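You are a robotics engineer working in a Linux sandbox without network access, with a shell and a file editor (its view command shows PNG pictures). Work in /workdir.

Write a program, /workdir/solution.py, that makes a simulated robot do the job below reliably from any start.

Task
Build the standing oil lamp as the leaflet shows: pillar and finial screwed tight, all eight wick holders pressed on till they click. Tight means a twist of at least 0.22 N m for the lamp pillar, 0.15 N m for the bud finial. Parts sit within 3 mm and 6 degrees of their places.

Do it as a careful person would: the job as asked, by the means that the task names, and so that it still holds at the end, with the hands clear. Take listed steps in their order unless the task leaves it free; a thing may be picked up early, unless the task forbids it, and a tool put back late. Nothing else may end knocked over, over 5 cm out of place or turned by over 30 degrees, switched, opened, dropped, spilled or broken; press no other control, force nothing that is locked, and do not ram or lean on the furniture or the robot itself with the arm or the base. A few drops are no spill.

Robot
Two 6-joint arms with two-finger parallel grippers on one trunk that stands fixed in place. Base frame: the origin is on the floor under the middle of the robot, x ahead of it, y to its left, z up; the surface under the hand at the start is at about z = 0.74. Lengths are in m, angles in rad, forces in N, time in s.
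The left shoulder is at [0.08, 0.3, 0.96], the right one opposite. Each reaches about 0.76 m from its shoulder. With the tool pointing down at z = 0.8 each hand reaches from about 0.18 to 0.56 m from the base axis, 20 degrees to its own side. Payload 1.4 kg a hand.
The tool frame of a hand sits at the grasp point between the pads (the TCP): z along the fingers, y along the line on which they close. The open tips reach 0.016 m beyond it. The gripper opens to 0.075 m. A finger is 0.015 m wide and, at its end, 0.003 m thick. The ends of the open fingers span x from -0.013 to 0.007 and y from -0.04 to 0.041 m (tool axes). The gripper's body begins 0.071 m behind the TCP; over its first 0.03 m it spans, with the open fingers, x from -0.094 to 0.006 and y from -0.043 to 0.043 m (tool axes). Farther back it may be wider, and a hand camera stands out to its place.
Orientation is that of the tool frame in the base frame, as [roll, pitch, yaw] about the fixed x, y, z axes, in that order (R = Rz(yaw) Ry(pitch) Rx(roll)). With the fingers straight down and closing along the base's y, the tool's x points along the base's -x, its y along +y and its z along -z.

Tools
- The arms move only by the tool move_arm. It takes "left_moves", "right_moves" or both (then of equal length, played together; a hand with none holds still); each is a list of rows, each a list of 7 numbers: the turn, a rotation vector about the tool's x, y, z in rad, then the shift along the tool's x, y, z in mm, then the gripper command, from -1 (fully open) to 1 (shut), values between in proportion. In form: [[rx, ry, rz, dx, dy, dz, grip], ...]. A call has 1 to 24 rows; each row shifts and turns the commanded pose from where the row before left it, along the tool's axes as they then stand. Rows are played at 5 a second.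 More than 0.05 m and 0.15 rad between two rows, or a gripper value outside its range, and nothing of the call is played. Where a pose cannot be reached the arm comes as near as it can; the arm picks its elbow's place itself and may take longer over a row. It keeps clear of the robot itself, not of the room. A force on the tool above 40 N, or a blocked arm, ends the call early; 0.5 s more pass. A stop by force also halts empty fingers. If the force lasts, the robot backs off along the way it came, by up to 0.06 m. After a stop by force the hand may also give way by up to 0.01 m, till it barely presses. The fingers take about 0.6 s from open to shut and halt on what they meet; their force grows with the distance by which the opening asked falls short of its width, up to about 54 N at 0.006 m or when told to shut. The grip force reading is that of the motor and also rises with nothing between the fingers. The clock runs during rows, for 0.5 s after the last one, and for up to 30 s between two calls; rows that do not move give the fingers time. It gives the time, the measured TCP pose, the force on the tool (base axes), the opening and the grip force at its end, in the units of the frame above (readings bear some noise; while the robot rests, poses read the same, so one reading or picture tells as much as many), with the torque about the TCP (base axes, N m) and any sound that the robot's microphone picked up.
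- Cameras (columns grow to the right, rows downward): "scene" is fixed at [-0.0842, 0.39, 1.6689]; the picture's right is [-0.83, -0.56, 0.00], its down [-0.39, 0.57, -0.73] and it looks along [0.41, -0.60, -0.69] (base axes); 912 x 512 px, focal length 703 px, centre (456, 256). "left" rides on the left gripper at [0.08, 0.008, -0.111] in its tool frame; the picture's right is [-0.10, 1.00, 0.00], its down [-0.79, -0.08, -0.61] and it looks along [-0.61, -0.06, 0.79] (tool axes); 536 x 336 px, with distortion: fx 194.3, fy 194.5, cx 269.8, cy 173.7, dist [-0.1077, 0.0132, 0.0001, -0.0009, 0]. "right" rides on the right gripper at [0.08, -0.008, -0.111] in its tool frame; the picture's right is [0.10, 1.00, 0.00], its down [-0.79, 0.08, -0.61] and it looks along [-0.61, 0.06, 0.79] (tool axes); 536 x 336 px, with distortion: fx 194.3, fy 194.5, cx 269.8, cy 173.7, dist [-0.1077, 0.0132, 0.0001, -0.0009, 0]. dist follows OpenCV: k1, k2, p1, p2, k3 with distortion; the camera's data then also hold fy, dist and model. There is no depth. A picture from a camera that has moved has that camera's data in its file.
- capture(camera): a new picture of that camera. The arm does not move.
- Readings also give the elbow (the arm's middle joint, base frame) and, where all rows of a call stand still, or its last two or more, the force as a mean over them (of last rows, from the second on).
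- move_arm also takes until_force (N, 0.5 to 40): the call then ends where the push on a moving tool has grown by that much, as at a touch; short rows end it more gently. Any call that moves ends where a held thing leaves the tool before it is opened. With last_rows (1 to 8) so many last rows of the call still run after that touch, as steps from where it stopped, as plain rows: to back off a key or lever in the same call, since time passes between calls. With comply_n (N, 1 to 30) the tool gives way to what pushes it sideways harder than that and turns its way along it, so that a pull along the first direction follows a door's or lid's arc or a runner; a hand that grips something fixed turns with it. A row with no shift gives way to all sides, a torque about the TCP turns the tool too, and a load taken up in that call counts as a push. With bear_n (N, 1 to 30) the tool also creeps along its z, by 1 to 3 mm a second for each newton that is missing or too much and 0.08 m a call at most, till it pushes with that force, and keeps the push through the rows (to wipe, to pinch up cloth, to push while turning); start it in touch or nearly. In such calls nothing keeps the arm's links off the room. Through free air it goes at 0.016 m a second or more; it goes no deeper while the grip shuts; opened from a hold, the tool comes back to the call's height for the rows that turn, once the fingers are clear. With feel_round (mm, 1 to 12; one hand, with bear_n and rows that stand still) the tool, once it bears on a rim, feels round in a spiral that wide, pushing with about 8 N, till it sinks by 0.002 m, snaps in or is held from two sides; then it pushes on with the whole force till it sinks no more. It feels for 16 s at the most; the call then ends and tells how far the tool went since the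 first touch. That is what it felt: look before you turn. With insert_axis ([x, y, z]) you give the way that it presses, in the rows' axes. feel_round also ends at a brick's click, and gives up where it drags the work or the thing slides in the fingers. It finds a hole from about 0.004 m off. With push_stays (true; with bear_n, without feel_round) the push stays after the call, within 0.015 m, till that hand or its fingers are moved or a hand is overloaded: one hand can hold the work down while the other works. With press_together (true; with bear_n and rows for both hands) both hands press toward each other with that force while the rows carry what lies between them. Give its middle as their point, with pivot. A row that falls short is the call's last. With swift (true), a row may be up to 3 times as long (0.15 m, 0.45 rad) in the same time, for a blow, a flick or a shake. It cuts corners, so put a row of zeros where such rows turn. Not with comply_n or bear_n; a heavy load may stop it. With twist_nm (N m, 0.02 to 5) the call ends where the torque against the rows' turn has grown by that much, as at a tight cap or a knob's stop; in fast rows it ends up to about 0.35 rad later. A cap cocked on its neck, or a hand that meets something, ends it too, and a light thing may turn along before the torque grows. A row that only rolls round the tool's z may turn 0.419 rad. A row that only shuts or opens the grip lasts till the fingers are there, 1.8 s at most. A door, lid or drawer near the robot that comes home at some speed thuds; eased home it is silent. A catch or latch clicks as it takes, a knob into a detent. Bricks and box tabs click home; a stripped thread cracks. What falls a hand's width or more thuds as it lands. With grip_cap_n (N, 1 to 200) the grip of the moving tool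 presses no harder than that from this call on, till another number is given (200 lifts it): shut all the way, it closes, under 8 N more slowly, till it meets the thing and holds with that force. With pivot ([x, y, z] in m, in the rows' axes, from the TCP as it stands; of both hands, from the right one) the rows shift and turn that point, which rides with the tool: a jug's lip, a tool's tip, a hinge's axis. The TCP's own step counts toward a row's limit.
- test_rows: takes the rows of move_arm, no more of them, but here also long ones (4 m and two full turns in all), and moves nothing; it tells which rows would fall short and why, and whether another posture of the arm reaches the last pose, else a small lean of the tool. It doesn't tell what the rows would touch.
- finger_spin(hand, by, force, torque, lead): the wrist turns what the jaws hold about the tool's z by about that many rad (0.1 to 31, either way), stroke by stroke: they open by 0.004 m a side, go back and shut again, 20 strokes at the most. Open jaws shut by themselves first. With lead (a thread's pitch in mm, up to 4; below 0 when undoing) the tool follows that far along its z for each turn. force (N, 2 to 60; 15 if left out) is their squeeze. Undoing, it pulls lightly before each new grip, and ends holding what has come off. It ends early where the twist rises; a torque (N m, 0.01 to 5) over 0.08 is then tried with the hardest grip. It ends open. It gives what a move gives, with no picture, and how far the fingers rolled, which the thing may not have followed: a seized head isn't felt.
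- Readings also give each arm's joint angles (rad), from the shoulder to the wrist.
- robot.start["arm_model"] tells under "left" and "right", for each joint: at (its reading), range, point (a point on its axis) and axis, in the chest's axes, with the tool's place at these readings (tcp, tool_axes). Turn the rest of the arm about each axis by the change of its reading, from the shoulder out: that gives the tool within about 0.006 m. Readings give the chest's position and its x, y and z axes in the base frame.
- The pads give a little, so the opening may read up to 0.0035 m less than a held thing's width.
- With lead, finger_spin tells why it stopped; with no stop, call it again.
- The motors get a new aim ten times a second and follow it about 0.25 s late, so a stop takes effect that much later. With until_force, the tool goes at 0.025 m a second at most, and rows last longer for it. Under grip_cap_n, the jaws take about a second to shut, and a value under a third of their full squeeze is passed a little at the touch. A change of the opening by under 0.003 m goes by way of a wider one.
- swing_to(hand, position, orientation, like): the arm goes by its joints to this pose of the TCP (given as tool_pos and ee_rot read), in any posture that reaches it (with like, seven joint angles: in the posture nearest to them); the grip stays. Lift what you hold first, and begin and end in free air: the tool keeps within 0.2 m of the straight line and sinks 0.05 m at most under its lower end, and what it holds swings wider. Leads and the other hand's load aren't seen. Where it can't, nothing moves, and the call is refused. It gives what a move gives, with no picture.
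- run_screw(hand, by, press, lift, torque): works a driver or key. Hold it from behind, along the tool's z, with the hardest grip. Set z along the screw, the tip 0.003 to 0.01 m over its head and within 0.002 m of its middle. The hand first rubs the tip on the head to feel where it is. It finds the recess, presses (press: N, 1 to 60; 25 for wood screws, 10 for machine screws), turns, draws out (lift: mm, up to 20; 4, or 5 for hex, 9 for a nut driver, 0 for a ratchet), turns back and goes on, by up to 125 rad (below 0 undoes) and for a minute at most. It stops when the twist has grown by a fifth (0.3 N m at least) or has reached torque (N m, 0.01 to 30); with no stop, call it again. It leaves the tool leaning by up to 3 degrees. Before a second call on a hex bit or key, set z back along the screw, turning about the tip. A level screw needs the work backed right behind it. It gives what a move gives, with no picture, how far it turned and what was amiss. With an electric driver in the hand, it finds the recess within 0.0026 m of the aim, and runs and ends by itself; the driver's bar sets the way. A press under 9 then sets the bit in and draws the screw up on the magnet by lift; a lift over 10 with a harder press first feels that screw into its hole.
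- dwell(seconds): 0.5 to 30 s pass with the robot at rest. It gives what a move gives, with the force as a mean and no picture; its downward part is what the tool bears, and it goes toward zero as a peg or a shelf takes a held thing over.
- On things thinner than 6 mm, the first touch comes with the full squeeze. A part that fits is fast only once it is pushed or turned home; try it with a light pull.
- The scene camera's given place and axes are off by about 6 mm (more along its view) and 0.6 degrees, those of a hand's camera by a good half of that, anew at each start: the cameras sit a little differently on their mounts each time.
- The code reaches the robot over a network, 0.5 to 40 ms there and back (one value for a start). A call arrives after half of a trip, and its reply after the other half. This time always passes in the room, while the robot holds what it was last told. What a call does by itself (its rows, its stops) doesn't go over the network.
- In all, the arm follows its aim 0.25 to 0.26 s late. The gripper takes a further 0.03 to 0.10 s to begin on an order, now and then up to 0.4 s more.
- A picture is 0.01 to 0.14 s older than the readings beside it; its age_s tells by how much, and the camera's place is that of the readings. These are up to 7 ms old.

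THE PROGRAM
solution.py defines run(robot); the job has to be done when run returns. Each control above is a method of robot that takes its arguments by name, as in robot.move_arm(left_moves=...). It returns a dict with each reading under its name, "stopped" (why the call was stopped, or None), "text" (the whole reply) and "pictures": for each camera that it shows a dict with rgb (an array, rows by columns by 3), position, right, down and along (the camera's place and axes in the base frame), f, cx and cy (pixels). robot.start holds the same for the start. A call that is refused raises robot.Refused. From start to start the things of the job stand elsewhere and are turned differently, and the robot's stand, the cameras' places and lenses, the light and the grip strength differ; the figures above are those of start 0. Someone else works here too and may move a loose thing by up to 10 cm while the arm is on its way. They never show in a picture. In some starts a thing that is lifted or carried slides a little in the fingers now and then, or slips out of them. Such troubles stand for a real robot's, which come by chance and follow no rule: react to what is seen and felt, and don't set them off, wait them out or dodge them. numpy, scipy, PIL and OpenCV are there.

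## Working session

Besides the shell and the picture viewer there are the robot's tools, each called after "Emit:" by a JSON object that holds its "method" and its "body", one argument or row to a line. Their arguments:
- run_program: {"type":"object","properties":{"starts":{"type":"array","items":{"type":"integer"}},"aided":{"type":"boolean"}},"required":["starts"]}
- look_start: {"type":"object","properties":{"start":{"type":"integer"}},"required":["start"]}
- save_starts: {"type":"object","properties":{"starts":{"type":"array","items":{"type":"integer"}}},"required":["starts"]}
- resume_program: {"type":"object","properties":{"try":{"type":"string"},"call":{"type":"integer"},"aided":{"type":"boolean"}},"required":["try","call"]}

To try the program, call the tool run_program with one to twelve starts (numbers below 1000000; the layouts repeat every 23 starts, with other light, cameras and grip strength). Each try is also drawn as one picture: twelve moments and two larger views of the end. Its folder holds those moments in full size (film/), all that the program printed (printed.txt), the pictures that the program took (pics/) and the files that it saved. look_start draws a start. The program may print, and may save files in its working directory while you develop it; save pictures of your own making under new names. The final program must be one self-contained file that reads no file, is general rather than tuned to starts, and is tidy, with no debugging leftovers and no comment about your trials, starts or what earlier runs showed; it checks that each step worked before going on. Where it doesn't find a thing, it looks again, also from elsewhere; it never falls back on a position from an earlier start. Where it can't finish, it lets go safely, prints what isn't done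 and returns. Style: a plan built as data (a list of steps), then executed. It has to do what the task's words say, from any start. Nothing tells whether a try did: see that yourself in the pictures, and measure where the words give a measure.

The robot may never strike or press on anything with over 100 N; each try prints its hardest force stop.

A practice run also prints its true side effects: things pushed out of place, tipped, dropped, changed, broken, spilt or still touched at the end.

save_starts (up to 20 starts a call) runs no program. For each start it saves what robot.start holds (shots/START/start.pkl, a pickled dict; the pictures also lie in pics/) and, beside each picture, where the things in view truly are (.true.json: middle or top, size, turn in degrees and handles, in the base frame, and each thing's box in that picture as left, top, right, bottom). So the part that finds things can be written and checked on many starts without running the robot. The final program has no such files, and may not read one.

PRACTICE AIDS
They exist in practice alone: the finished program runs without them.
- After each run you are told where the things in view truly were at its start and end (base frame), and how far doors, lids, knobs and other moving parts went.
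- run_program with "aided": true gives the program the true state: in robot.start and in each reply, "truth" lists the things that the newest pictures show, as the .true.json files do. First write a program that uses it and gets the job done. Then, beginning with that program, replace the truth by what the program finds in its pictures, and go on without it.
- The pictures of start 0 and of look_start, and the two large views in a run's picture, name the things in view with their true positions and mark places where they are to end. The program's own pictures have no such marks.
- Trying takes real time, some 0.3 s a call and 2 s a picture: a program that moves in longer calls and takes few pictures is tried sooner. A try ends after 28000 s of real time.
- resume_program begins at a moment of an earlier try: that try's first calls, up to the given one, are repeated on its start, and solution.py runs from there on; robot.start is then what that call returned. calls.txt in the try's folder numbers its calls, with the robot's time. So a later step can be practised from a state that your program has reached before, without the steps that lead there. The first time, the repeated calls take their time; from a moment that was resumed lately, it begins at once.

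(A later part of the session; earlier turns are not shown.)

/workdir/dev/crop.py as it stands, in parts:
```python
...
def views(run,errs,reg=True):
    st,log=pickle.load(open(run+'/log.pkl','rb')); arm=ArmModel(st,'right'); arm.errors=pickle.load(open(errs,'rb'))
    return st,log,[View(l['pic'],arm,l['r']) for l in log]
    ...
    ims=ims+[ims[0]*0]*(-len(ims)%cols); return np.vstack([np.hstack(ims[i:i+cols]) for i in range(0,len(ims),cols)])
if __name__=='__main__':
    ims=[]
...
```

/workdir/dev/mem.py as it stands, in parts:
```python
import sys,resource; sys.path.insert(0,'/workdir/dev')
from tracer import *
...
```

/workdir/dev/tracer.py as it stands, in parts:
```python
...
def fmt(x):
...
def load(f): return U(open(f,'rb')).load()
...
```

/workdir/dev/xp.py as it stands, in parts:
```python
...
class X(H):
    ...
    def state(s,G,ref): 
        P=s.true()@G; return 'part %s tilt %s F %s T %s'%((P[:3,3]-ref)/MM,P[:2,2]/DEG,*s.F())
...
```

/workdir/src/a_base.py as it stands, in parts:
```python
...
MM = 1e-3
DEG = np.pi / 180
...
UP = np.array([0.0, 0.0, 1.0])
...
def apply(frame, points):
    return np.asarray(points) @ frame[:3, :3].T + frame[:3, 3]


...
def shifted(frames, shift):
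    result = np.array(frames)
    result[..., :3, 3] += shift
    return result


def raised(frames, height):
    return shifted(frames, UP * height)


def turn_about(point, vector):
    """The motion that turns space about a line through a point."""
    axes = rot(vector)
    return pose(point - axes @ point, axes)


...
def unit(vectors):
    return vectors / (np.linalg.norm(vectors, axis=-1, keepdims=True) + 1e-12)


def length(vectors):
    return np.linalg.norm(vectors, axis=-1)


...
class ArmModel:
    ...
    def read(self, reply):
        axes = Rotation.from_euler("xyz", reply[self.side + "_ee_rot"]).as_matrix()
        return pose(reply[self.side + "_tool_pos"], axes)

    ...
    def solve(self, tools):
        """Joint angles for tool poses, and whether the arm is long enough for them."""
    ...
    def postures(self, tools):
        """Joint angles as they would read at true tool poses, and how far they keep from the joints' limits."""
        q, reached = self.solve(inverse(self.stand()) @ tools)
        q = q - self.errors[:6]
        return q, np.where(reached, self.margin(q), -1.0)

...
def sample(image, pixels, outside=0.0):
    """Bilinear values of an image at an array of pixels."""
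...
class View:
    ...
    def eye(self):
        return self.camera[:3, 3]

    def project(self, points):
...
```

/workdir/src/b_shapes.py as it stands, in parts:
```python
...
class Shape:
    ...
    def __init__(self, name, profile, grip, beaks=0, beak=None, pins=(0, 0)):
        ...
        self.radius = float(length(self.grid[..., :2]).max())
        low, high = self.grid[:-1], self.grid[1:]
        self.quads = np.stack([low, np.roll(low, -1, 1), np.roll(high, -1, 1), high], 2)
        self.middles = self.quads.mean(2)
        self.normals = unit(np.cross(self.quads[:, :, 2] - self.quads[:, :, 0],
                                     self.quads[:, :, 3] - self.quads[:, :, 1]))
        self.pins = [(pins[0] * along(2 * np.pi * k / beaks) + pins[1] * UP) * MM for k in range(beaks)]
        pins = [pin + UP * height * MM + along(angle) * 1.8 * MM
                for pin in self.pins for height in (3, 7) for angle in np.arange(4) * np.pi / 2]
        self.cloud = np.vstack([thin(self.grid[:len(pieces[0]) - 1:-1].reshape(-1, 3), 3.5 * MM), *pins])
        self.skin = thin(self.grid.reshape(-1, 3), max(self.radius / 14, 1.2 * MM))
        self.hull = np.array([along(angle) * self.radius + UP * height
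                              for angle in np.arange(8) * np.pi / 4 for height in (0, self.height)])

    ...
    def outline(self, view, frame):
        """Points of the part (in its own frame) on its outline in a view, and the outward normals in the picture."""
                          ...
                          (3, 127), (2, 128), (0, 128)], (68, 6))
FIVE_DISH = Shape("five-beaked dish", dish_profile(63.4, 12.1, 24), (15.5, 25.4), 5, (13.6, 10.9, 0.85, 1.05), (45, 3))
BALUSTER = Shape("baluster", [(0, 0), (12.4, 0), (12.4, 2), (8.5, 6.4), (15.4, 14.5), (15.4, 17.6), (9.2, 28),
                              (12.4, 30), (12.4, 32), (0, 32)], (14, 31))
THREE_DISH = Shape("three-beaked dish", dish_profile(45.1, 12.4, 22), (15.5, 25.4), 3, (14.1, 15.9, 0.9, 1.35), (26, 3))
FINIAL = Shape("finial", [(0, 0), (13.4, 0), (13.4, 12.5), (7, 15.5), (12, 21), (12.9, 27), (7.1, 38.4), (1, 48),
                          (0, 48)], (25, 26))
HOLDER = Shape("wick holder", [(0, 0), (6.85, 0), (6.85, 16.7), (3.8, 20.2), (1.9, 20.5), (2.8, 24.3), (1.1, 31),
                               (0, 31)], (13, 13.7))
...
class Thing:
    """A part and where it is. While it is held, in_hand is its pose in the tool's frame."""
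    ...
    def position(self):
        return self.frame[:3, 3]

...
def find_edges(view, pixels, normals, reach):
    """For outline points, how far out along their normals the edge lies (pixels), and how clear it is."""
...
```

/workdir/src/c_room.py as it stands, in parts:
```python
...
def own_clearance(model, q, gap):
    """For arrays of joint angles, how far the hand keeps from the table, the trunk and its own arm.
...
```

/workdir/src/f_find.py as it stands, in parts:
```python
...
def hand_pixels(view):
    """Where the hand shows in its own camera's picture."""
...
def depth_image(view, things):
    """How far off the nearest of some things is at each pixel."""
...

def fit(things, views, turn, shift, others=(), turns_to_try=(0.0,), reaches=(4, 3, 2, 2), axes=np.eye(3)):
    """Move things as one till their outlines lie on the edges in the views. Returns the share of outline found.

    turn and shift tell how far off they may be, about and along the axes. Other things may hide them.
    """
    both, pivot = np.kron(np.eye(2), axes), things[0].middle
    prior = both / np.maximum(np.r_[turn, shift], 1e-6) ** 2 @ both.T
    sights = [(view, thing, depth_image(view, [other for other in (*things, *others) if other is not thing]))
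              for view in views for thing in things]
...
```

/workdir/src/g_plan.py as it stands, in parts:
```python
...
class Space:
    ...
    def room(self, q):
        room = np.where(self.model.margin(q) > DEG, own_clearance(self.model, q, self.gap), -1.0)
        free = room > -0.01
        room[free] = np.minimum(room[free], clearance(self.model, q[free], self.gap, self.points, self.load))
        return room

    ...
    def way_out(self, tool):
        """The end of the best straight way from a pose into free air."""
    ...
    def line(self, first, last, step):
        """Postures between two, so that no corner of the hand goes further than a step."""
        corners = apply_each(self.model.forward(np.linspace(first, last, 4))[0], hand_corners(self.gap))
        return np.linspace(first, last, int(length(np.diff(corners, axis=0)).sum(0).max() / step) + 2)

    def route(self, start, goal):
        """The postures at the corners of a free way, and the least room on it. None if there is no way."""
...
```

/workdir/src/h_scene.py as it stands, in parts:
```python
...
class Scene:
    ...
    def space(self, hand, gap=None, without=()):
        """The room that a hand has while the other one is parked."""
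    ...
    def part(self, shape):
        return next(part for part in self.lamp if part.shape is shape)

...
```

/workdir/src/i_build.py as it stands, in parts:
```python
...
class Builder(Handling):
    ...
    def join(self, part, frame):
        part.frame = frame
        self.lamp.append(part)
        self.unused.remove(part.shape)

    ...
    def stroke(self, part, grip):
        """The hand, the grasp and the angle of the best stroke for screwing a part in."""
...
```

Emit:
{"method": "resume_program", "body": {
  "try": "016_start0",
  "call": 624,
  "aided": true
}}

```text
start 0: the program ran to its end; ended at 1619 s after 685 calls; force stops 0; side effects: none; picture: runs/017_start0/film.png
truly, at the start (base frame, m): oil lamp foot middle [0.44, -0.35, 0.797], turned -81.0 degrees; drip plate middle [0.45, -0.505, 0.752], turned -90.0 degrees; pot-shaped knop middle [0.313, -0.215, 0.755], turned 178.0 degrees; ribbed ring middle [0.422, -0.014, 0.749], turned -72.0 degrees; five-beaked oil dish middle [0.428, -0.17, 0.752], turned -90.0 degrees; lamp baluster middle [0.548, -0.113, 0.756], turned -40.0 degrees; three-beaked oil dish middle [0.45, -0.67, 0.751], turned 86.0 degrees; lamp pillar middle [0.331, -0.573, 0.804], turned -10.0 degrees; bud finial middle [0.31, -0.681, 0.764], turned 163.0 degrees; wick holder middle [0.219, -0.263, 0.755], turned -85.0 degrees; wick holder middle [0.218, -0.563, 0.755], turned 172.0 degrees; wick holder middle [0.228, -0.158, 0.755], turned 114.0 degrees; wick holder middle [0.278, -0.638, 0.755], turned 111.0 degrees; wick holder middle [0.523, -0.165, 0.755], turned -111.0 degrees; wick holder middle [0.264, -0.117, 0.755], turned -75.0 degrees; wick holder middle [0.311, -0.167, 0.755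], turned -170.0 degrees
truly, at the end (base frame, m): oil lamp foot middle [0.44, -0.351, 0.797], turned -81.0 degrees; drip plate middle [0.44, -0.351, 0.784], turned -90.0 degrees; pot-shaped knop middle [0.44, -0.351, 0.811], turned 81.0 degrees; ribbed ring middle [0.441, -0.351, 0.835], turned -84.0 degrees; five-beaked oil dish middle [0.434, -0.354, 0.896], turned -68.0 degrees; lamp baluster middle [0.441, -0.351, 0.924], turned -87.0 degrees; three-beaked oil dish middle [0.447, -0.349, 0.951], turned 104.0 degrees; bud finial middle [0.44, -0.351, 0.992], turned 97.0 degrees; wick holder middle [0.484, -0.362, 0.903], turned 166.0 degrees; wick holder middle [0.399, -0.368, 0.904], turned -56.0 degrees; wick holder middle [0.464, -0.313, 0.904], turned 68.0 degrees; wick holder middle [0.434, -0.377, 0.96], turned -137.0 degrees; wick holder middle [0.423, -0.331, 0.96], turned 165.0 degrees; wick holder middle [0.444, -0.396, 0.904], turned -28.0 degrees; wick holder middle [0.411, -0.317, 0.904], turned 157.0 degrees; wick holder middle [0.467, -0.344, 0.959], turned -70.0 degrees
19 screw the finial tight TROUBLE no free way call 1309
```

```bash
cd /workdir/runs/017_start0; grep -E "=====|lower.*snap|/check|beak_off|TROUBLE|stroke|turn_dish|shut" log.txt | cut -c1-150 | sed -e 's/lower(T[^)]*)/lower/' ; grep -E "fit (three|five)" log.txt | tail -22 | cut -c1-150; tail -12 log.txt | cut -c1-150
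```

```text
 624 1171 ===== 7 press holder 1 on the five-beaked dish
 647 1201   shut() -> None gap 12.7
 673 1265 lower -> -0.001661 miss [ 0.1 -0.1  0.1 -1.   0.3  1.7] F[0.6, 0.3, 8.0] snap
 678 1274 /check_seat -> None [0.4098 0.002844]
 678 1274 ===== 8 press holder 2 on the five-beaked dish
 700 1307   shut() -> None gap 13.1
 727 1366 lower -> -0.001017 miss [-0.   0.4 -0.2 -0.6 -1.3  1. ] F[1.5, -0.6, 6.1] snap
 732 1373 /check_seat -> None [0.2633 0.00298]
 732 1373 ===== 9 press holder 3 on the five-beaked dish
 754 1399   shut() -> None gap 12.8
 792 1492 lower -> -0.0009898 miss [ 0.  -0.1  0.1  1.2  0.1  1. ] F[0.7, 1.9, 8.8] snap
 797 1502 /check_seat -> None [0.5487 0.001827]
 797 1502 ===== 10 press holder 4 on the five-beaked dish
 820 1533   shut() -> None gap 12.5
 840 1576  lower -> -0.000779 miss [ 0.4  0.5 -0.3 -1.   0.6  0.8] F[-0.9, -1.5, 7.0] snap
 845 1583 /check_seat -> None [0.6521 0.001872]
 845 1583 ===== 11 press holder 5 on the five-beaked dish
 866 1612   shut() -> None gap 12.6
 888 1663  lower -> -9.407e-05 miss [-0.1  0.7  0.2 -0.2 -0.8  0.1] F[0.2, 0.5, 6.5] snap
 893 1670 /check_seat -> None [0.4454 0.003059]
 893 1670 ===== 12 slide the baluster on
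 915 1694   shut() -> None gap 30.6
 953 1760 /check_seat -> None [0.627 0.0004921]
 953 1760 ===== 13 slide the three-beaked dish on
 975 1784   shut() -> None gap 24.3
1009 1848 /check_seat -> None [0.7779 -0.0007242]
1009 1848 ===== 14 press holder 1 on the three-beaked dish
1030 1875   shut() -> None gap 13.0
1086 1999 lower -> -0.001999 miss [ 0.1  0.7  0.3 -1.9  0.6  2. ] F[2.3, 0.3, 10.2] snap
1091 2008 /check_seat -> None [0.521 0.002307]
1091 2008 ===== 15 press holder 2 on the three-beaked dish
1112 2036   shut() -> None gap 12.6
1134 2097  lower -> -0.001019 miss [-0.4  0.4  0.1  0.3  0.6  1. ] F[-0.8, 0.4, 7.9] snap
1139 2107 /check_seat -> None [0.6421 0.0006418]
1139 2107 ===== 16 press holder 3 on the three-beaked dish
1160 2138   shut() -> None gap 12.8
1182 2202  lower -> 0.0003701 miss [ 0.2  0.4  0.1 -0.3 -0.1 -0.4] F[-0.4, 0.9, 7.2] snap
1187 2211 /check_seat -> None [0.5978 0.001339]
1187 2211 ===== 17 bring the beaks in line
1192 2218 beak_offset() -> -0.1437 
1192 2218 turn_dish(three-@[ 449.7 -338.8  940.4]/20 -0.1437)
1210 2240  shut() -> None gap 12.8
1221 2262 beak_offset() -> -0.01401 
1221 2262 ===== 18 start the finial
1246 2293   shut() -> None gap 24.4
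1308 2410 /check_seat -> None [0.3487 0.0005217]
1308 2410 ===== 19 screw the finial tight
1308 2410 stroke(finial@[ 449.9 -339.6  967.4]/24 [0.025 0.026]) -> [R T[-2.9 -5.  31.9]/t40 2.304] 
1309 2412 TROUBLE no free way
1139 2107  fit five-b@[ 449.6 -339.8  884.4]/60 6 [v1139] share 0.66 d [-0.  0.  0.] r [-0.  -0.   0.1]
1139 2107  fit three-@[ 449.6 -339.8  940.4]/15 3 [v1139] share 0.66 d [ 0. -0. -0.] r [-0.   0.   4.8]
1168 2162  fit five-b@[ 449.5 -339.4  884.4]/60 6 [v1168] share 0.59 d [ 0.  0. -0.] r [ 0.  -0.  -0.6]
1168 2162  fit three-@[ 449.5 -339.4  940.4]/14 3 [v1168] share 0.55 d [-0. -0. -0.] r [-0.  -0.  -0.8]
1187 2211  fit five-b@[ 449.6 -338.6  884.4]/60 6 [v1187] share 0.66 d [-0.  0. -0.] r [ 0.  -0.   0.1]
1187 2211  fit three-@[ 449.6 -338.6  940.4]/14 4 [v1187] share 0.57 d [ 0.  0. -0.] r [-0.   0.   0.1]
1192 2218  fit five-b@[ 449.7 -338.8  884.4]/60 6 [v1189 v1192] share 0.55 d [-0. -0. -0.] r [ 0.  -0.  -0.1]
1192 2218  fit three-@[ 449.7 -338.8  940.4]/20 4 [v1189 v1192] share 0.44 d [-0.  0. -0.] r [0.  0.  5.7]
1198 2228  fit five-b@[ 450.1 -338.8  884.4]/60 6 [v1198] share 0.55 d [-0. -0. -0.] r [-0.  -0.   0.3]
1198 2229  fit three-@[ 450.1 -338.8  940.4]/15 4 [v1198] share 0.53 d [ 0.  0. -0.] r [-0.   0.  -5.4]
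1215 2252  fit five-b@[ 450.  -338.7  884.4]/60 6 [v1215] share 0.41 d [-0. -0.  0.] r [-0.   0.   0.1]
1215 2252  fit three-@[ 450.  -338.7  940.4]/12 4 [v1215] share 0.48 d [ 0.  0. -0.] r [-0.   0.   0.3]
1221 2262  fit five-b@[ 449.6 -339.   884.4]/60 6 [v1218 v1221] share 0.52 d [-0. -0. -0.] r [-0.  -0.  -0.4]
1221 2262  fit three-@[ 449.6 -339.   940.4]/13 4 [v1218 v1221] share 0.45 d [-0. -0. -0.] r [ 0.  -0.   0.4]
1253 2309  fit five-b@[ 449.6 -339.1  884.4]/60 6 [v1253] share 0.61 d [-0. -0. -0.] r [0.  0.  0.1]
1253 2309  fit three-@[ 449.6 -339.1  940.4]/18 4 [v1253] share 0.49 d [0. 0. 0.] r [-0.   0.   5.2]
1268 2330  fit five-b@[ 449.6 -339.2  884.4]/60 6 [v1268] share 0.55 d [-0. -0. -0.] r [ 0. -0. -0.]
1268 2330  fit three-@[ 449.6 -339.2  940.4]/12 4 [v1268] share 0.54 d [0. 0. 0.] r [-0.   0.  -5.4]
1282 2347  fit five-b@[ 449.6 -339.2  884.4]/60 6 [v1282] share 0.58 d [-0. -0. -0.] r [ 0.  -0.   0.4]
1282 2347  fit three-@[ 449.6 -339.2  940.4]/18 4 [v1282] share 0.58 d [0. 0. 0.] r [-0.   0.   5.2]
1308 2410  fit five-b@[ 449.9 -339.6  884.4]/59 6 [v1308] share 0.60 d [-0.  0. -0.] r [-0.  0. -1.]
1308 2410  fit three-@[ 449.9 -339.6  940.4]/11 4 [v1308] share 0.44 d [-0. -0.  0.] r [ 0.   0.  -6.2]
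1295 2367 start_thread(R T[ 446.9 -341.3 1001.7]/t26 [ 0.5 -0.3  1. ])
1304 2401 release(R)
1306 2406 check_seat(R finial@[ 449.6 -339.2  967.4]/24)
1308 2409  look(R) -> v1308 m38 slack[-0.3  0.   0.2  1.1  0.5 -0.1]
1308 2409  fit foot@[ 449.9 -339.6  740.4]/-0 17 [v1308] share 0.41 d [ 0.3 -0.3  0. ] r [ 0.  0. -0.]
1308 2410  fit five-b@[ 449.9 -339.6  884.4]/59 6 [v1308] share 0.60 d [-0.  0. -0.] r [-0.  0. -1.]
1308 2410  fit three-@[ 449.9 -339.6  940.4]/11 4 [v1308] share 0.44 d [-0. -0.  0.] r [ 0.   0.  -6.2]
1308 2410  fit finial@[ 449.9 -339.6  968. ]/24 1 [v1308] share 0.35 d [0.  0.  0.5] r [ 0. -0. -0.]
1308 2410 /check_seat -> None [0.3487 0.0005217]
1308 2410 ===== 19 screw the finial tight
1308 2410 stroke(finial@[ 449.9 -339.6  967.4]/24 [0.025 0.026]) -> [R T[-2.9 -5.  31.9]/t40 2.304] 
1309 2412 TROUBLE no free way
```

```bash
cd /workdir/runs/017_start0; cat > /workdir/dev/ovs.py <<'E'
import sys; sys.path.insert(0,'/workdir/dev')
from tracer import *
from crop import virt
def tile(run,n,name,half=.085,size=420,draw=True,pre=False):
    v,before,after,truth=load(f'/workdir/runs/{run}/ov/{n}.pkl'); v.rgb=np.float32(v.rgb)
    T=[Thing(s,f) for s,f,h in (before if pre else after)]
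    c=[t for t in T if t.shape.name.startswith(name)]; c=min(c,key=lambda t:length(t.middle-v.eye)).middle
    z=unit(c-v.eye); x=unit(np.cross(z,UP)); y=np.cross(z,x); d=length(c-v.eye); k=2*half/size
    g=(np.arange(size)-size/2+.5)*k; im=np.uint8(sample(v.rgb,v.project(c+g[None,:,None]*x+g[:,None,None]*y)))[...,::-1].copy()
    for t in T if draw else ():
        if length(t.middle-c)>.2: continue
        p=apply(t.frame,t.shape.outline(v,t.frame)[0]); dep=f_find.depth_image(v,[o for o in T if o is not t])
        p=p[sample(dep,v.project(p))>length(p-v.eye)-.007]-v.eye; p=p*(d/(p@z))[:,None]
        for a,b in np.int32(np.c_[p@x,p@y]/k+size/2):
            if 0<=a<size and 0<=b<size: im[b,a]=(255,0,0)
    cv2.putText(im,str(n),(3,14),0,.5,(255,255,255)); return im
if __name__=='__main__':
    run,name,half=sys.argv[1],sys.argv[2],float(sys.argv[3]); ims=[tile(run,n,name,half) for n in sys.argv[4:]]
    while len(ims)%3: ims.append(0*ims[0])
    cv2.imwrite('/workdir/view/t.png',np.vstack([np.hstack(ims[i:i+3]) for i in range(0,len(ims),3)]))
E
cd /workdir; OMP_NUM_THREADS=1 python dev/ovs.py 017_start0 three .085 1139 1187 1189 1192 1253 1308
```

```text
(no output)
```

View /workdir/view/t.png

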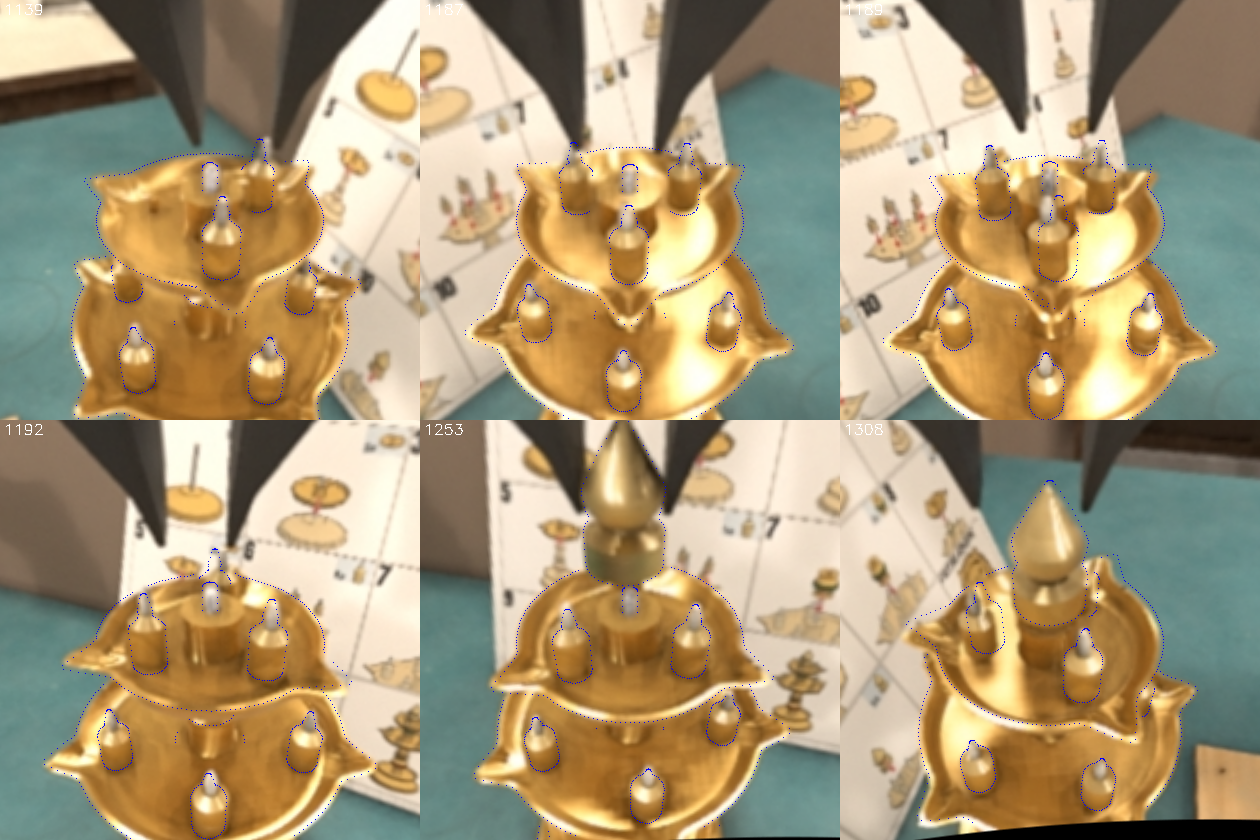

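```bash
cd /workdir; cat > dev/d2.py <<'E'
import sys; sys.path.insert(0,'/workdir/dev')
from tracer import *
from f_find import *
for n in (1187,1189,1192,1198,1215,1218,1221,1253,1268,1282,1308):
    v,before,after,truth=load(f'runs/017_start0/ov/{n}.pkl'); v.rgb=np.float32(v.rgb)
    T=[Thing(s,f) for s,f,h in after]; d=[t for t in T if t.shape is THREE_DISH][0]
    G=[d]+[t for t in T if t.shape is HOLDER and abs(t.position[2]-d.position[2])<.01]; O=[t for t in T if t not in G]
    out=[]
    for lat in (0,1*MM):
      o=''
      for y in (8,12,16,20,24):
        m=turn_about(d.position,UP*(y*DEG-d.yaw)); g=[Thing(t.shape,m@t.frame) for t in G]
        s=fit(g,[v],.1*UP,(lat,lat,lat),O,reaches=(4,3,3,2,2,2)); o+='%5.1f:%.2f '%(g[0].yaw/DEG,s)
      out.append(o)
    print(n,' | '.join(out),(g[0].position-d.position)*1e3)
E
OMP_NUM_THREADS=1 python dev/d2.py
```

```text
1187  10.8:0.42  13.2:0.54  15.6:0.55  18.1:0.49  24.0:0.40  |  10.1:0.51  14.5:0.64  15.3:0.66  18.0:0.58  23.9:0.50  [ 0.6 -0.4 -1.8]
1189   9.8:0.33  12.8:0.39  15.8:0.43  19.6:0.39  23.5:0.40  |   9.8:0.47  13.8:0.56  15.6:0.59  19.4:0.50  23.8:0.45  [ 0.7 -0.1 -1.2]
1192   8.2:0.40  13.3:0.46  16.9:0.46  18.2:0.47  22.0:0.46  |   7.7:0.48  14.0:0.52  16.3:0.55  17.2:0.50  22.3:0.51  [ 0.7 -0.  -1.3]
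1198   8.3:0.47  12.2:0.44  15.5:0.53  19.9:0.49  22.1:0.47  |   8.6:0.59  13.7:0.62  15.2:0.64  19.7:0.61  22.5:0.59  [ 0.9  0.5 -1.5]
1215   9.1:0.49  12.2:0.49  15.5:0.49  20.0:0.48  24.1:0.43  |   8.6:0.62  13.3:0.59  15.2:0.67  20.6:0.58  23.5:0.58  [ 0.8  0.3 -1.7]
1218  10.4:0.43  12.0:0.45  17.1:0.42  19.0:0.44  24.4:0.42  |   9.0:0.61  11.6:0.60  15.4:0.63  18.8:0.59  24.2:0.59  [ 1.5  0.  -2. ]
1221   9.8:0.40  12.8:0.43  16.8:0.47  20.3:0.45  22.3:0.44  |   9.6:0.41  14.1:0.55  15.8:0.51  19.3:0.46  22.5:0.42  [-0.1 -0.1  0.1]
1253   9.2:0.49  12.7:0.49  15.9:0.49  19.0:0.50  22.3:0.51  |   8.7:0.59  14.2:0.62  15.7:0.65  19.7:0.58  23.4:0.60  [ 1.4  0.5 -2.1]
1268  10.0:0.54  13.2:0.54  15.7:0.56  19.5:0.55  21.8:0.54  |   8.9:0.59  14.0:0.62  16.0:0.64  19.1:0.59  22.4:0.59  [ 1.1  0.2 -1.7]
1282   9.7:0.57  13.7:0.59  15.9:0.61  19.7:0.59  21.6:0.57  |   9.0:0.59  13.8:0.59  16.2:0.63  19.8:0.60  22.6:0.61  [ 1.1  0.4 -1.9]
1308   9.3:0.40  11.3:0.44  15.4:0.34  19.5:0.37  25.0:0.32  |  10.2:0.48  12.6:0.51  15.8:0.58  19.8:0.46  24.6:0.43  [ 0.7 -1.7 -2.1]
```

```bash
cd /workdir; python - <<'E'
p='src/f_find.py'; s=open(p).read()
a=s.index('def fit(things')
s=s[:a]+'''def fit(things, views, turn, shift, others=(), turns_to_try=(0.0,), reach=4, axes=np.eye(3)):
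    """Move things as one till their outlines lie on the edges in the views. Returns the share of outline found.

    turn and shift tell how far off they may be, about and along the axes. Other things may hide them.
    """
    both, pivot = np.kron(np.eye(2), axes), things[0].middle
    prior = both / np.maximum(np.r_[turn, shift], 1e-6) ** 2 @ both.T
    depths = [[depth_image(view, [other for other in (*things, *others) if other is not thing]) for thing in things]
              for view in views]

    def outlines(view, hiding, motion):
        """Points of the things as they stand now that will lie on the outline after a motion."""
        found = []
        for thing, depth in zip(things, hiding):
            local, normals, spans = thing.shape.outline(view, motion @ thing.frame)
            points = apply(motion @ thing.frame, local)
            pixels = view.project(points)
            seen = (sample(hand_pixels(view), pixels - 2 * normals) < 0.5) & (
                sample(depth, pixels) > length(points - view.eye) - 0.007)
            found.append((apply(thing.frame, local[seen]), normals[seen], spans[seen]))
        return view, *map(np.concatenate, zip(*found))

    def settle(motion, total, reaches):
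        sights = [outlines(view, hiding, motion) for view, hiding in zip(views, depths)]
        for reach in reaches:
            normal, pull, hits, count = prior.copy(), -prior @ total, 0.0, 20.0
            for view, points, normals, spans in sights:
                points = apply(motion, points)
                pixels = view.project(points)
                offset, clear = find_edges(view, pixels, normals, reach)
                gain = np.sum((view.project(points + 1e-4 * np.eye(3)[:, None]) - pixels) * normals, 2).T / 1e-4
                rows = np.c_[np.cross(points - apply(motion, pivot), gain), gain]
                weight = spans * clear / (1 + (offset / (0.35 * reach)) ** 2) ** 2
                normal += (rows.T * weight) @ rows
                pull += (rows.T * weight) @ offset
                hits, count = hits + np.sum(spans * clear / (1 + offset ** 4)), count + spans.sum()
            change = np.linalg.solve(normal, pull)
            motion, total = shifted(turn_about(apply(motion, pivot), change[:3]) @ motion, change[3:]), total + change
        return motion, total, hits / count

    tries = [settle(turn_about(pivot, UP * turn), np.zeros(6), (reach, reach, 3, 3, 2, 2)) for turn in turns_to_try]
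    motion, _, share = settle(*max(tries, key=lambda state: state[2])[:2], (2, 2, 2))
    for thing in things:
        thing.frame = motion @ thing.frame
    return share
'''
open(p,'w').write(s)
p='src/b_shapes.py'; s=open(p).read()
s=s.replace("(45, 3))","(45, 4))").replace("(26, 3))","(26, 4))").replace("for height in (3, 7)","for height in (2, 6)")
open(p,'w').write(s)
E
cat > dev/d2.py <<'E'
import sys; sys.path.insert(0,'/workdir/dev')
from tracer import *
from f_find import *
V=[]
for n in (1187,1189,1192,1198,1215,1218,1221,1253,1268,1282,1308):
    v,before,after,truth=load(f'runs/017_start0/ov/{n}.pkl'); v.rgb=np.float32(v.rgb); V.append(v)
    T=[Thing(s,raised(f,MM*(s is HOLDER))) for s,f,h in after]; d=[t for t in T if t.shape is THREE_DISH][0]
    G=[d]+[t for t in T if t.shape is HOLDER and abs(t.position[2]-d.position[2])<.01]; O=[t for t in T if t not in G]
    o=''; t0=time.time()
    for y in (8,9.5,20):
        m=turn_about(d.position,UP*(y*DEG-d.yaw)); g=[Thing(t.shape,m@t.frame) for t in G]
        s=fit(g,[v],.1*UP,(MM,MM,MM),O,np.arange(-12,13,3)*DEG); o+='%5.1f:%.2f '%(g[0].yaw/DEG,s)
    print(n,o,(g[0].position-d.position)*1e3,'%.2fs'%((time.time()-t0)/3))
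m=turn_about(d.position,UP*(15.7*DEG-d.yaw))
for t in G: t.frame=m@t.frame
for t in T:
    if t.shape is FINIAL: continue
    u=Thing(t.shape,t.frame); s=fit([u],V[:7],(0,0,0),(2*MM,)*3,[o for o in T if o is not t and o.shape is not FINIAL]); print(fmt(t),'%.2f'%s,(u.position-t.position)*1e3)
E
OMP_NUM_THREADS=1 python dev/d2.py; cd runs/017_start0; awk '($1>=762 && $1<=792)' log.txt | grep -E "lower|settle|fit (wick|five|foot)" | cut -c1-150;  awk '($1>=1036 && $1<=1086)||($1>=1250 && $1<=1304)' log.txt | grep -E "lower|fit (wick|three|foot|fini)" | cut -c1-150
```

```text
1187  14.7:0.69  14.8:0.71  14.7:0.70  [ 0.9  0.  -1.1] 0.20s
1189  14.6:0.66  14.9:0.66  14.5:0.66  [ 0.8 -0.1 -1.5] 0.20s
1192  15.3:0.59  15.3:0.59  15.9:0.59  [ 0.8 -0.2 -1.3] 0.19s
1198  14.3:0.64  14.6:0.65  14.3:0.64  [ 1.1  0.3 -1.7] 0.21s
1215  14.7:0.65  14.8:0.65  14.7:0.65  [ 0.7  0.4 -1.7] 0.22s
1218  10.0:0.62  15.2:0.63  15.1:0.64  [ 1.7  0.3 -2.4] 0.20s
1221  15.0:0.59  15.2:0.58  14.7:0.59  [ 0.6  0.6 -0.4] 0.19s
1253  15.7:0.65  15.5:0.65  15.7:0.65  [ 1.6  0.7 -2.6] 0.21s
1268  14.5:0.65  15.1:0.65  14.6:0.65  [ 1.2  0.3 -1.9] 0.20s
1282  16.3:0.65  16.2:0.65  16.2:0.65  [ 1.1  0.3 -1.7] 0.19s
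1308  15.9:0.55  15.8:0.55  15.9:0.55  [ 0.7 -2.1 -3. ] 0.19s
foot@[ 449.9 -339.6  740.4]/-0 0.72 [-1.4  0.6  1.2]
drip p@[ 449.9 -339.6  772.4]/-0 0.50 [-0.3  0.5  0.5]
knop@[ 449.9 -339.6  796.4]/-96 0.10 [0.1 0.1 0. ]
ribbed@[ 449.9 -339.6  826.4]/-12 0.00 [0. 0. 0.]
pillar@[ 449.9 -339.6  844.4]/36 0.70 [ 0.7  0.7 -1.4]
five-b@[ 449.9 -339.6  884.4]/59 0.73 [-0.   0.3 -1.8]
wick h@[ 493.8 -349.6  888.4]/-109 0.39 [-0.5  0.2 -0.8]
wick h@[ 473.  -300.9  888.4]/-50 0.74 [-0.4  0.4  0.3]
wick h@[ 454.  -384.4  888.4]/48 0.62 [ 1.   0.1 -0.4]
wick h@[ 420.3 -305.7  888.4]/-36 0.57 [-0.4  0.  -0.3]
wick h@[ 408.6 -357.2  888.4]/132 0.70 [ 0.1 -0.1  0.8]
balust@[ 449.9 -339.6  908.4]/-48 0.45 [-0.5  0.6 -0.4]
three-@[ 449.9 -339.6  940.4]/16 0.76 [ 0.6  0.9 -1.7]
wick h@[ 475.  -332.5  944.4]/-8 0.64 [ 1.6  0.8 -0.7]
wick h@[ 443.5 -364.7  944.4]/113 0.63 [ 0.9 -0.4 -0.2]
wick h@[ 431.3 -321.4  944.4]/-83 0.66 [0.7 1.6 0.4]
 762 1420  fit wick h@[ 452.5 -387.2  908.8]/48 1 [v762] share 0.52 d [-0.4 -0.3 -0. ] r [ 0.2 -0.  -0. ]
 762 1421  fit foot@[ 450.1 -340.3  740.4]/0 8 [v762] share 0.71 d [ 0.7  0.1 -0. ] r [ 0.  0. -0.]
 762 1421  fit five-b@[ 450.1 -340.3  884.4]/59 3 [v762] share 0.73 d [ 0. -0. -0.] r [ 0.   0.  -0.6]
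 764 1424  settle(T[ 454.9 -385.6  926.2]/t4) -> None miss [ 0.1 -0.   0.   0.6  0.2 -0.2]
 772 1440  lower(T[ 454.9 -385.6  909.2]/t4 0.01) -> 0.005016 miss [ 0.4  0.  -0.2  0.4  0.1 -5. ] F[0.8, 0.6, 14.4] 
 774 1443  fit wick h@[ 457.9 -384.1  904.6]/48 1 [v774] share 0.55 d [-0.1  0.6  0.3] r [1.1 0.1 0. ]
 774 1444  fit foot@[ 450.2 -339.9  740.4]/0 8 [v774] share 0.76 d [0.1 0.5 0. ] r [-0.  0. -0.]
 774 1444  fit five-b@[ 450.2 -339.9  884.4]/59 3 [v774] share 0.76 d [-0.  0.  0.] r [-0.   0.  -0.2]
 779 1456  settle(T[ 455.  -385.6  925.9]/t3) -> None miss [-0.1 -0.1  0.1  0.   0.   1.1]
 788 1480  lower(T[ 455.  -385.6  908.9]/t3 0.01) -> 0.001589 miss [-0.  -0.2 -0.   1.1 -0.4 -1.6] F[1.9, 0.4, 6.3] 
 792 1492 lower(T[ 455.  -385.6  908.9]/t3 0.01 0.012 0.008 0.002) -> -0.0009898 miss [ 0.  -0.1  0.1  1.2  0.1  1. ] F[0.7, 1.9, 8.8] snap
1038 1893  fit wick h@[ 471.9 -334.   966. ]/-11 1 [v1038] share 0.62 d [ 0.   0.1 -0.2] r [ 0.1 -0.4  0. ]
1038 1894  fit foot@[ 449.3 -339.2  740.4]/0 13 [v1038] share 0.67 d [ 0.3  0.2 -0. ] r [-0.  0.  0.]
1038 1894  fit three-@[ 449.3 -339.2  940.4]/12 1 [v1038] share 0.67 d [ 0.  0. -0.] r [-0.   0.   0.1]
1050 1920  lower(T[ 471.7 -335.4  965.3]/t18 0.01) -> 0.004423 miss [ 0.3  0.3  0.  -0.1  0.  -4.4] F[0.2, 0.4, 11.7] 
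1052 1923  fit wick h@[ 477.  -334.7  964. ]/-12 1 [v1052] share 0.62 d [ 0.1 -0.  -0.1] r [-0.1 -0.3  0. ]
1052 1923  fit foot@[ 449.3 -339.5  740.4]/0 13 [v1052] share 0.65 d [-0.  -0.2 -0. ] r [-0.  0. -0.]
1052 1924  fit three-@[ 449.3 -339.5  940.4]/12 1 [v1052] share 0.60 d [-0.  0. -0.] r [ 0.   0.  -0.2]
1065 1948  lower(T[ 471.7 -335.7  965.3]/t18 0.01) -> 0.005267 miss [ 0.3  0.6  0.3 -0.2 -0.2 -5.3] F[1.1, -0.9, 9.3] 
1067 1952  fit wick h@[ 478.7 -334.7  966. ]/-12 1 [v1067] share 0.68 d [ 0.1  0.1 -0. ] r [ 0.1 -0.3  0. ]
1067 1952  fit foot@[ 449.2 -339.4  740.4]/0 13 [v1067] share 0.70 d [-0.1  0.1 -0. ] r [-0.  0.  0.]
1067 1952  fit three-@[ 449.2 -339.4  940.4]/11 1 [v1067] share 0.70 d [-0.  0. -0.] r [-0.   0.  -0.3]
1082 1987  lower(T[ 474.  -335.9  965.4]/t17 0.01) -> 0.0007041 miss [ 0.1  0.7  0.3 -2.   0.4 -0.7] F[2.0, -0.1, 9.4] 
1086 1999 lower(T[ 474.  -335.9  965.4]/t17 0.01 0.012 0.008 0.002) -> -0.001999 miss [ 0.1  0.7  0.3 -1.9  0.6  2. ] F[2.3, 0.3, 10.2] snap
1253 2308  fit finial@[ 446.2 -338.   987.7]/24 1 [v1253] share 0.66 d [ 0.4  0.1 -0.7] r [ 0.1 -0.7 -0. ]
1253 2308  fit foot@[ 449.6 -339.1  740.4]/-0 16 [v1253] share 0.57 d [-0.1 -0.1  0. ] r [-0.  0. -0.]
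1253 2309  fit three-@[ 449.6 -339.1  940.4]/18 4 [v1253] share 0.49 d [0. 0. 0.] r [-0.   0.   5.2]
1266 2327  lower(T[ 444.8 -340.8 1001.2]/t27 0.008447) -> 0.00281 miss [ 0.2 -0.  -0.1 -0.8  0.3 -2.8] F[-0.5, -0.6, 8.0] 
1268 2329  fit finial@[ 454.5 -339.6  987.9]/24 1 [v1268] share 0.68 d [ 0.2  0.2 -0.2] r [-0.1 -0.5 -0. ]
1268 2330  fit foot@[ 449.6 -339.2  740.4]/-0 16 [v1268] share 0.57 d [ 0.  -0.1  0. ] r [-0.  0. -0.]
1268 2330  fit three-@[ 449.6 -339.2  940.4]/12 4 [v1268] share 0.54 d [0. 0. 0.] r [-0.   0.  -5.4]
1280 2344  lower(T[ 444.8 -341.2 1001.4]/t27 0.008447) -> 0.003294 miss [ 0.3 -0.2 -0.1  0.7  0.5 -3.3] F[0.6, 0.0, 4.7] 
1282 2346  fit finial@[ 453.  -339.7  988.6]/24 1 [v1282] share 0.66 d [ 0.4  0.1 -0.3] r [ 0.  -0.4  0. ]
1282 2347  fit foot@[ 449.6 -339.2  740.4]/-0 16 [v1282] share 0.59 d [-0.  0.  0.] r [-0.  0.  0.]
1282 2347  fit three-@[ 449.6 -339.2  940.4]/18 4 [v1282] share 0.58 d [0. 0. 0.] r [-0.   0.   5.2]
1295 2367  lower(T[ 446.9 -341.3 1001.7]/t26 0.008447) -> 0.002364 miss [ 0.2 -0.1  0.1  0.2  0.6 -2.4] F[0.3, 0.0, 8.9] 
```

```bash
cd /workdir/runs/017_start0; awk '($1>=1260 && $1<=1266)||($1>=1288 && $1<=1305)' moves.txt | cut -c1-100; cd /workdir; OMP_NUM_THREADS=1 python dev/ovs.py 017_start0 finial .05 1248 1253 1268 1282 1308; python - <<'E'
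import sys; sys.path.insert(0,'/workdir/dev')
from tracer import *
t=load('/workdir/runs/017_start0/ov/1308.pkl')[3]
print([x for x in t if 'finial' in x['name'] or 'three' in x['name']])
E
```

```text
1260 r 2 [ 436.5 -348.8 1008.4] F [2.1, -0.4, 0.2] T [0.01, 0.07, 0.02] g24.4  
1261 r 2 [ 436.8 -348.9 1006.6] F [2.3, -0.8, -0.5] T [0.02, 0.05, 0.03] g24.4  
1262 r 2 [ 437.3 -349.2 1005.5] F [-0.2, -0.2, -1.2] T [0.01, 0.04, 0.01] g24.4  
1263 r 2 [ 437.7 -349.  1003.6] F [1.3, 0.0, 0.0] T [0.03, 0.03, 0.05] g24.4  
1264 r 2 [ 438.2 -349.  1002. ] F [0.6, -0.2, -0.5] T [0.01, 0.02, 0.0] g24.4  
1265 r 2 [ 438.1 -349.6 1001. ] F [0.8, 0.2, 5.8] T [0.01, 0.03, 0.02] g24.4  
1266 r 2 [ 438.2 -349.5 1000.8] F [-0.5, -0.6, 8.0] T [0.01, 0.05, 0.04] g24.4  
1288 r 2 [ 437.  -349.7 1011. ] F [2.8, -0.4, 0.4] T [0.04, 0.07, -0.01] g24.4  
1289 r 2 [ 438.2 -349.5 1011. ] F [0.7, -0.3, -0.5] T [0.03, 0.03, 0.01] g24.4  
1290 r 2 [ 438.6 -349.8 1006.9] F [1.7, -0.5, -0.4] T [0.0, 0.01, -0.02] g24.4  
1291 r 2 [ 438.9 -349.6 1005.9] F [1.3, -0.7, 0.3] T [-0.01, 0.04, 0.01] g24.4  
1292 r 2 [ 438.4 -349.7 1002.7] F [3.1, -1.3, 0.2] T [0.0, 0.06, 0.03] g24.4  
1293 r 2 [ 438.6 -350.  1002. ] F [2.2, -1.0, 3.9] T [-0.02, 0.08, 0.01] g24.4  
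1294 r 2 [ 438.7 -350.2 1001.6] F [1.2, -0.1, 6.0] T [-0.01, 0.05, 0.01] g24.4  
1295 r 2 [ 438.7 -350.3 1001.1] F [0.3, 0.0, 8.9] T [-0.01, 0.02, 0.03] g24.4  
1296 r 3 [ 440.1 -348.9 1000.7] F [-3.1, -0.2, 4.5] T [0.01, 0.06, 0.06] g24.4  
1297 r 3 [ 442.7 -348.9  998.1] F [-1.2, -0.4, -2.1] T [0.08, -0.01, 0.06] g24.4  
1298 r 3 [ 443.4 -348.6  998.4] F [-3.6, -0.3, -2.7] T [0.0, -0.03, 0.03] g24.4  
1299 r 3 [ 443.7 -348.9  998.2] F [-3.8, -0.5, -3.1] T [0.03, 0.01, 0.04] g24.4  
1300 r 3 [ 444.  -349.5  998.8] F [-3.2, -0.2, -3.3] T [-0.02, -0.04, 0.02] g24.4  
1301 r 3 [ 444.2 -350.1  999.4] F [-3.6, -1.0, -3.4] T [-0.01, -0.03, 0.05] g24.4  
1302 r 3 [ 444.6 -350.6  999.4] F [-2.4, -2.0, -2.2] T [0.0, -0.01, 0.04] g24.4  
1303 r 3 [ 444.6 -351.  1000.6] F [-3.2, -1.1, -2.9] T [0.01, 0.0, 0.02] g24.4  
1304 r 3 [ 444.7 -351.4 1000.7] F [-3.4, -1.9, -2.8] T [0.03, -0.04, 0.03] g24.4  
1305 r 2 [ 444.7 -351.7 1001.5] F [-5.0, -0.9, -3.7] T [0.0, -0.01, -0.02] g24.4  
[{'name': 'three-beaked oil dish', 'centre': [0.447, -0.349, 0.951], 'size': [0.101, 0.103, 0.022], 'yaw': 104.0, 'tilt': 0, 'foot_top_z': [0.94, 0.962]}, {'name': 'bud finial', 'centre': [0.44, -0.351, 0.992], 'size': [0.027, 0.027, 0.048], 'yaw': 97.0, 'tilt': 0, 'foot_top_z': [0.968, 1.016]}]
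```

View /workdir/view/t.png

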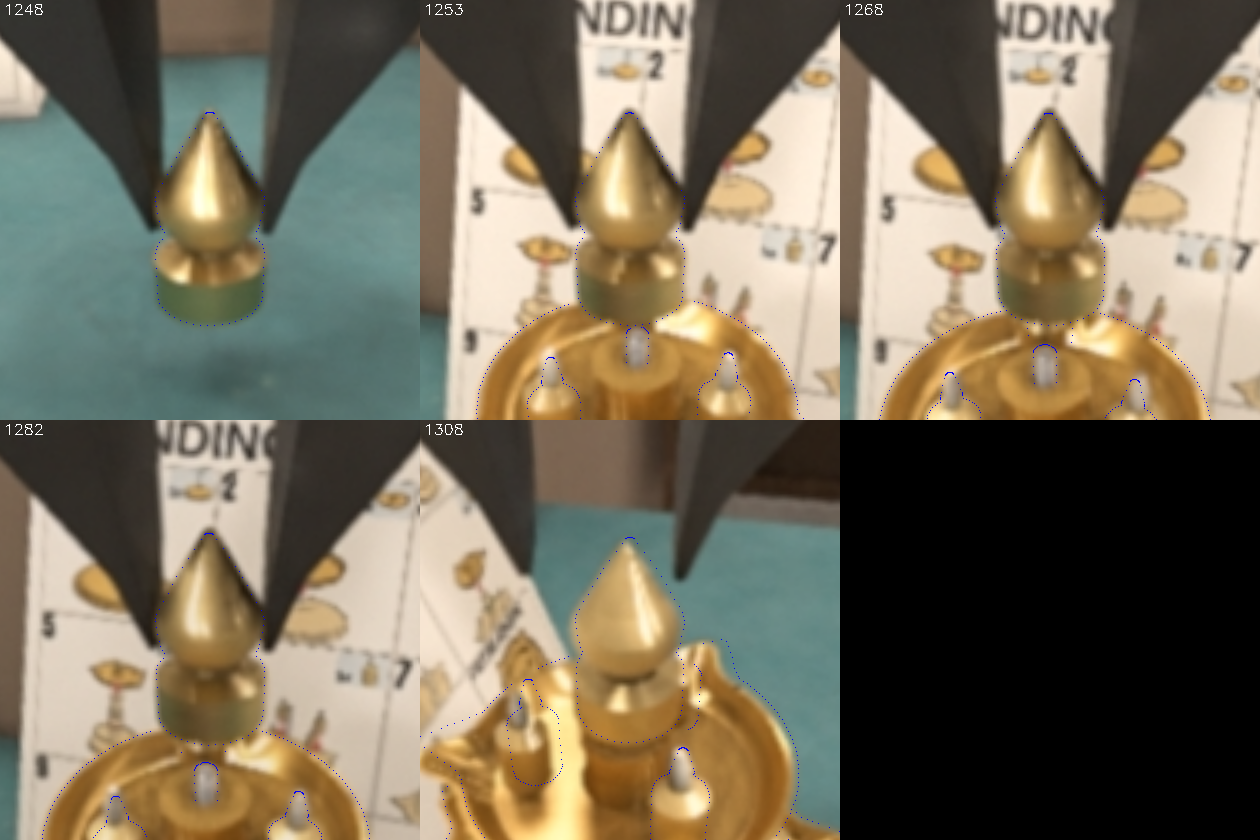

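```bash
cd /workdir; cat > dev/d1.py <<'E'
import sys; sys.path.insert(0,'/workdir/dev')
import tracer; from tracer import *
k,n,b=load(sys.argv[1]); part=b.part(FINIAL)
h,g,span=b.stroke(part,(0.025,0.026)); T=shifted(g,part.position); sp=b.space(h)
a=sp.way_out(h.tool); e=sp.way_out(T)
for X in (h.tool,a,e,T):
    q,m=h.model.postures(X[None]); print(fmt(X),q/DEG,m/DEG,sp.room(q)*1e3,own_clearance(h.model,q,h.gap)*1e3)
Q=h.model.postures(np.array([a,e]))[0]; L=sp.line(*Q,.012); print(sp.room(L)*1e3)
t=time.time(); print(sp.route(*Q),time.time()-t)
E
OMP_NUM_THREADS=1 python dev/d1.py runs/017_start0/fail.pkl
```

```text
T[ 454.4 -338.7 1019.3]/t28 [[ -2.2  26.2  64.   86.2 117.   79.4]] [1.8] [2.7] [166.1]
T[ 446.8 -337.9 1021.6]/t28 [[ -2.1  24.3  66.2  85.9 117.   79.5]] [2.1] [5.4] [166.3]
T[ 431.6 -371.3 1036.1]/t40 [[-23.4  20.9  70.4  85.8  51.  -75.3]] [2.2] [27.8] [166.7]
T[ 447.1 -344.6  999.3]/t40 [[-18.7  19.7  80.6  73.   51.7 -69.3]] [15.] [3.6] [157.2]
[ 5.4  1.7 -1.5 -2.7 -3.5 -2.5 -2.5 -2.5  1.2  3.8  6.1  8.8 11.5 13.7 16.2 18.4 20.4 22.2 23.6 25.3 26.8 28.  28.8 30.1 30.4 30.4 29.2 28.  27.3 26.4 25.5 24.8 24.5 24.1 24.1 24.8 26.1 27.8]
None 0.38239026069641113
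```

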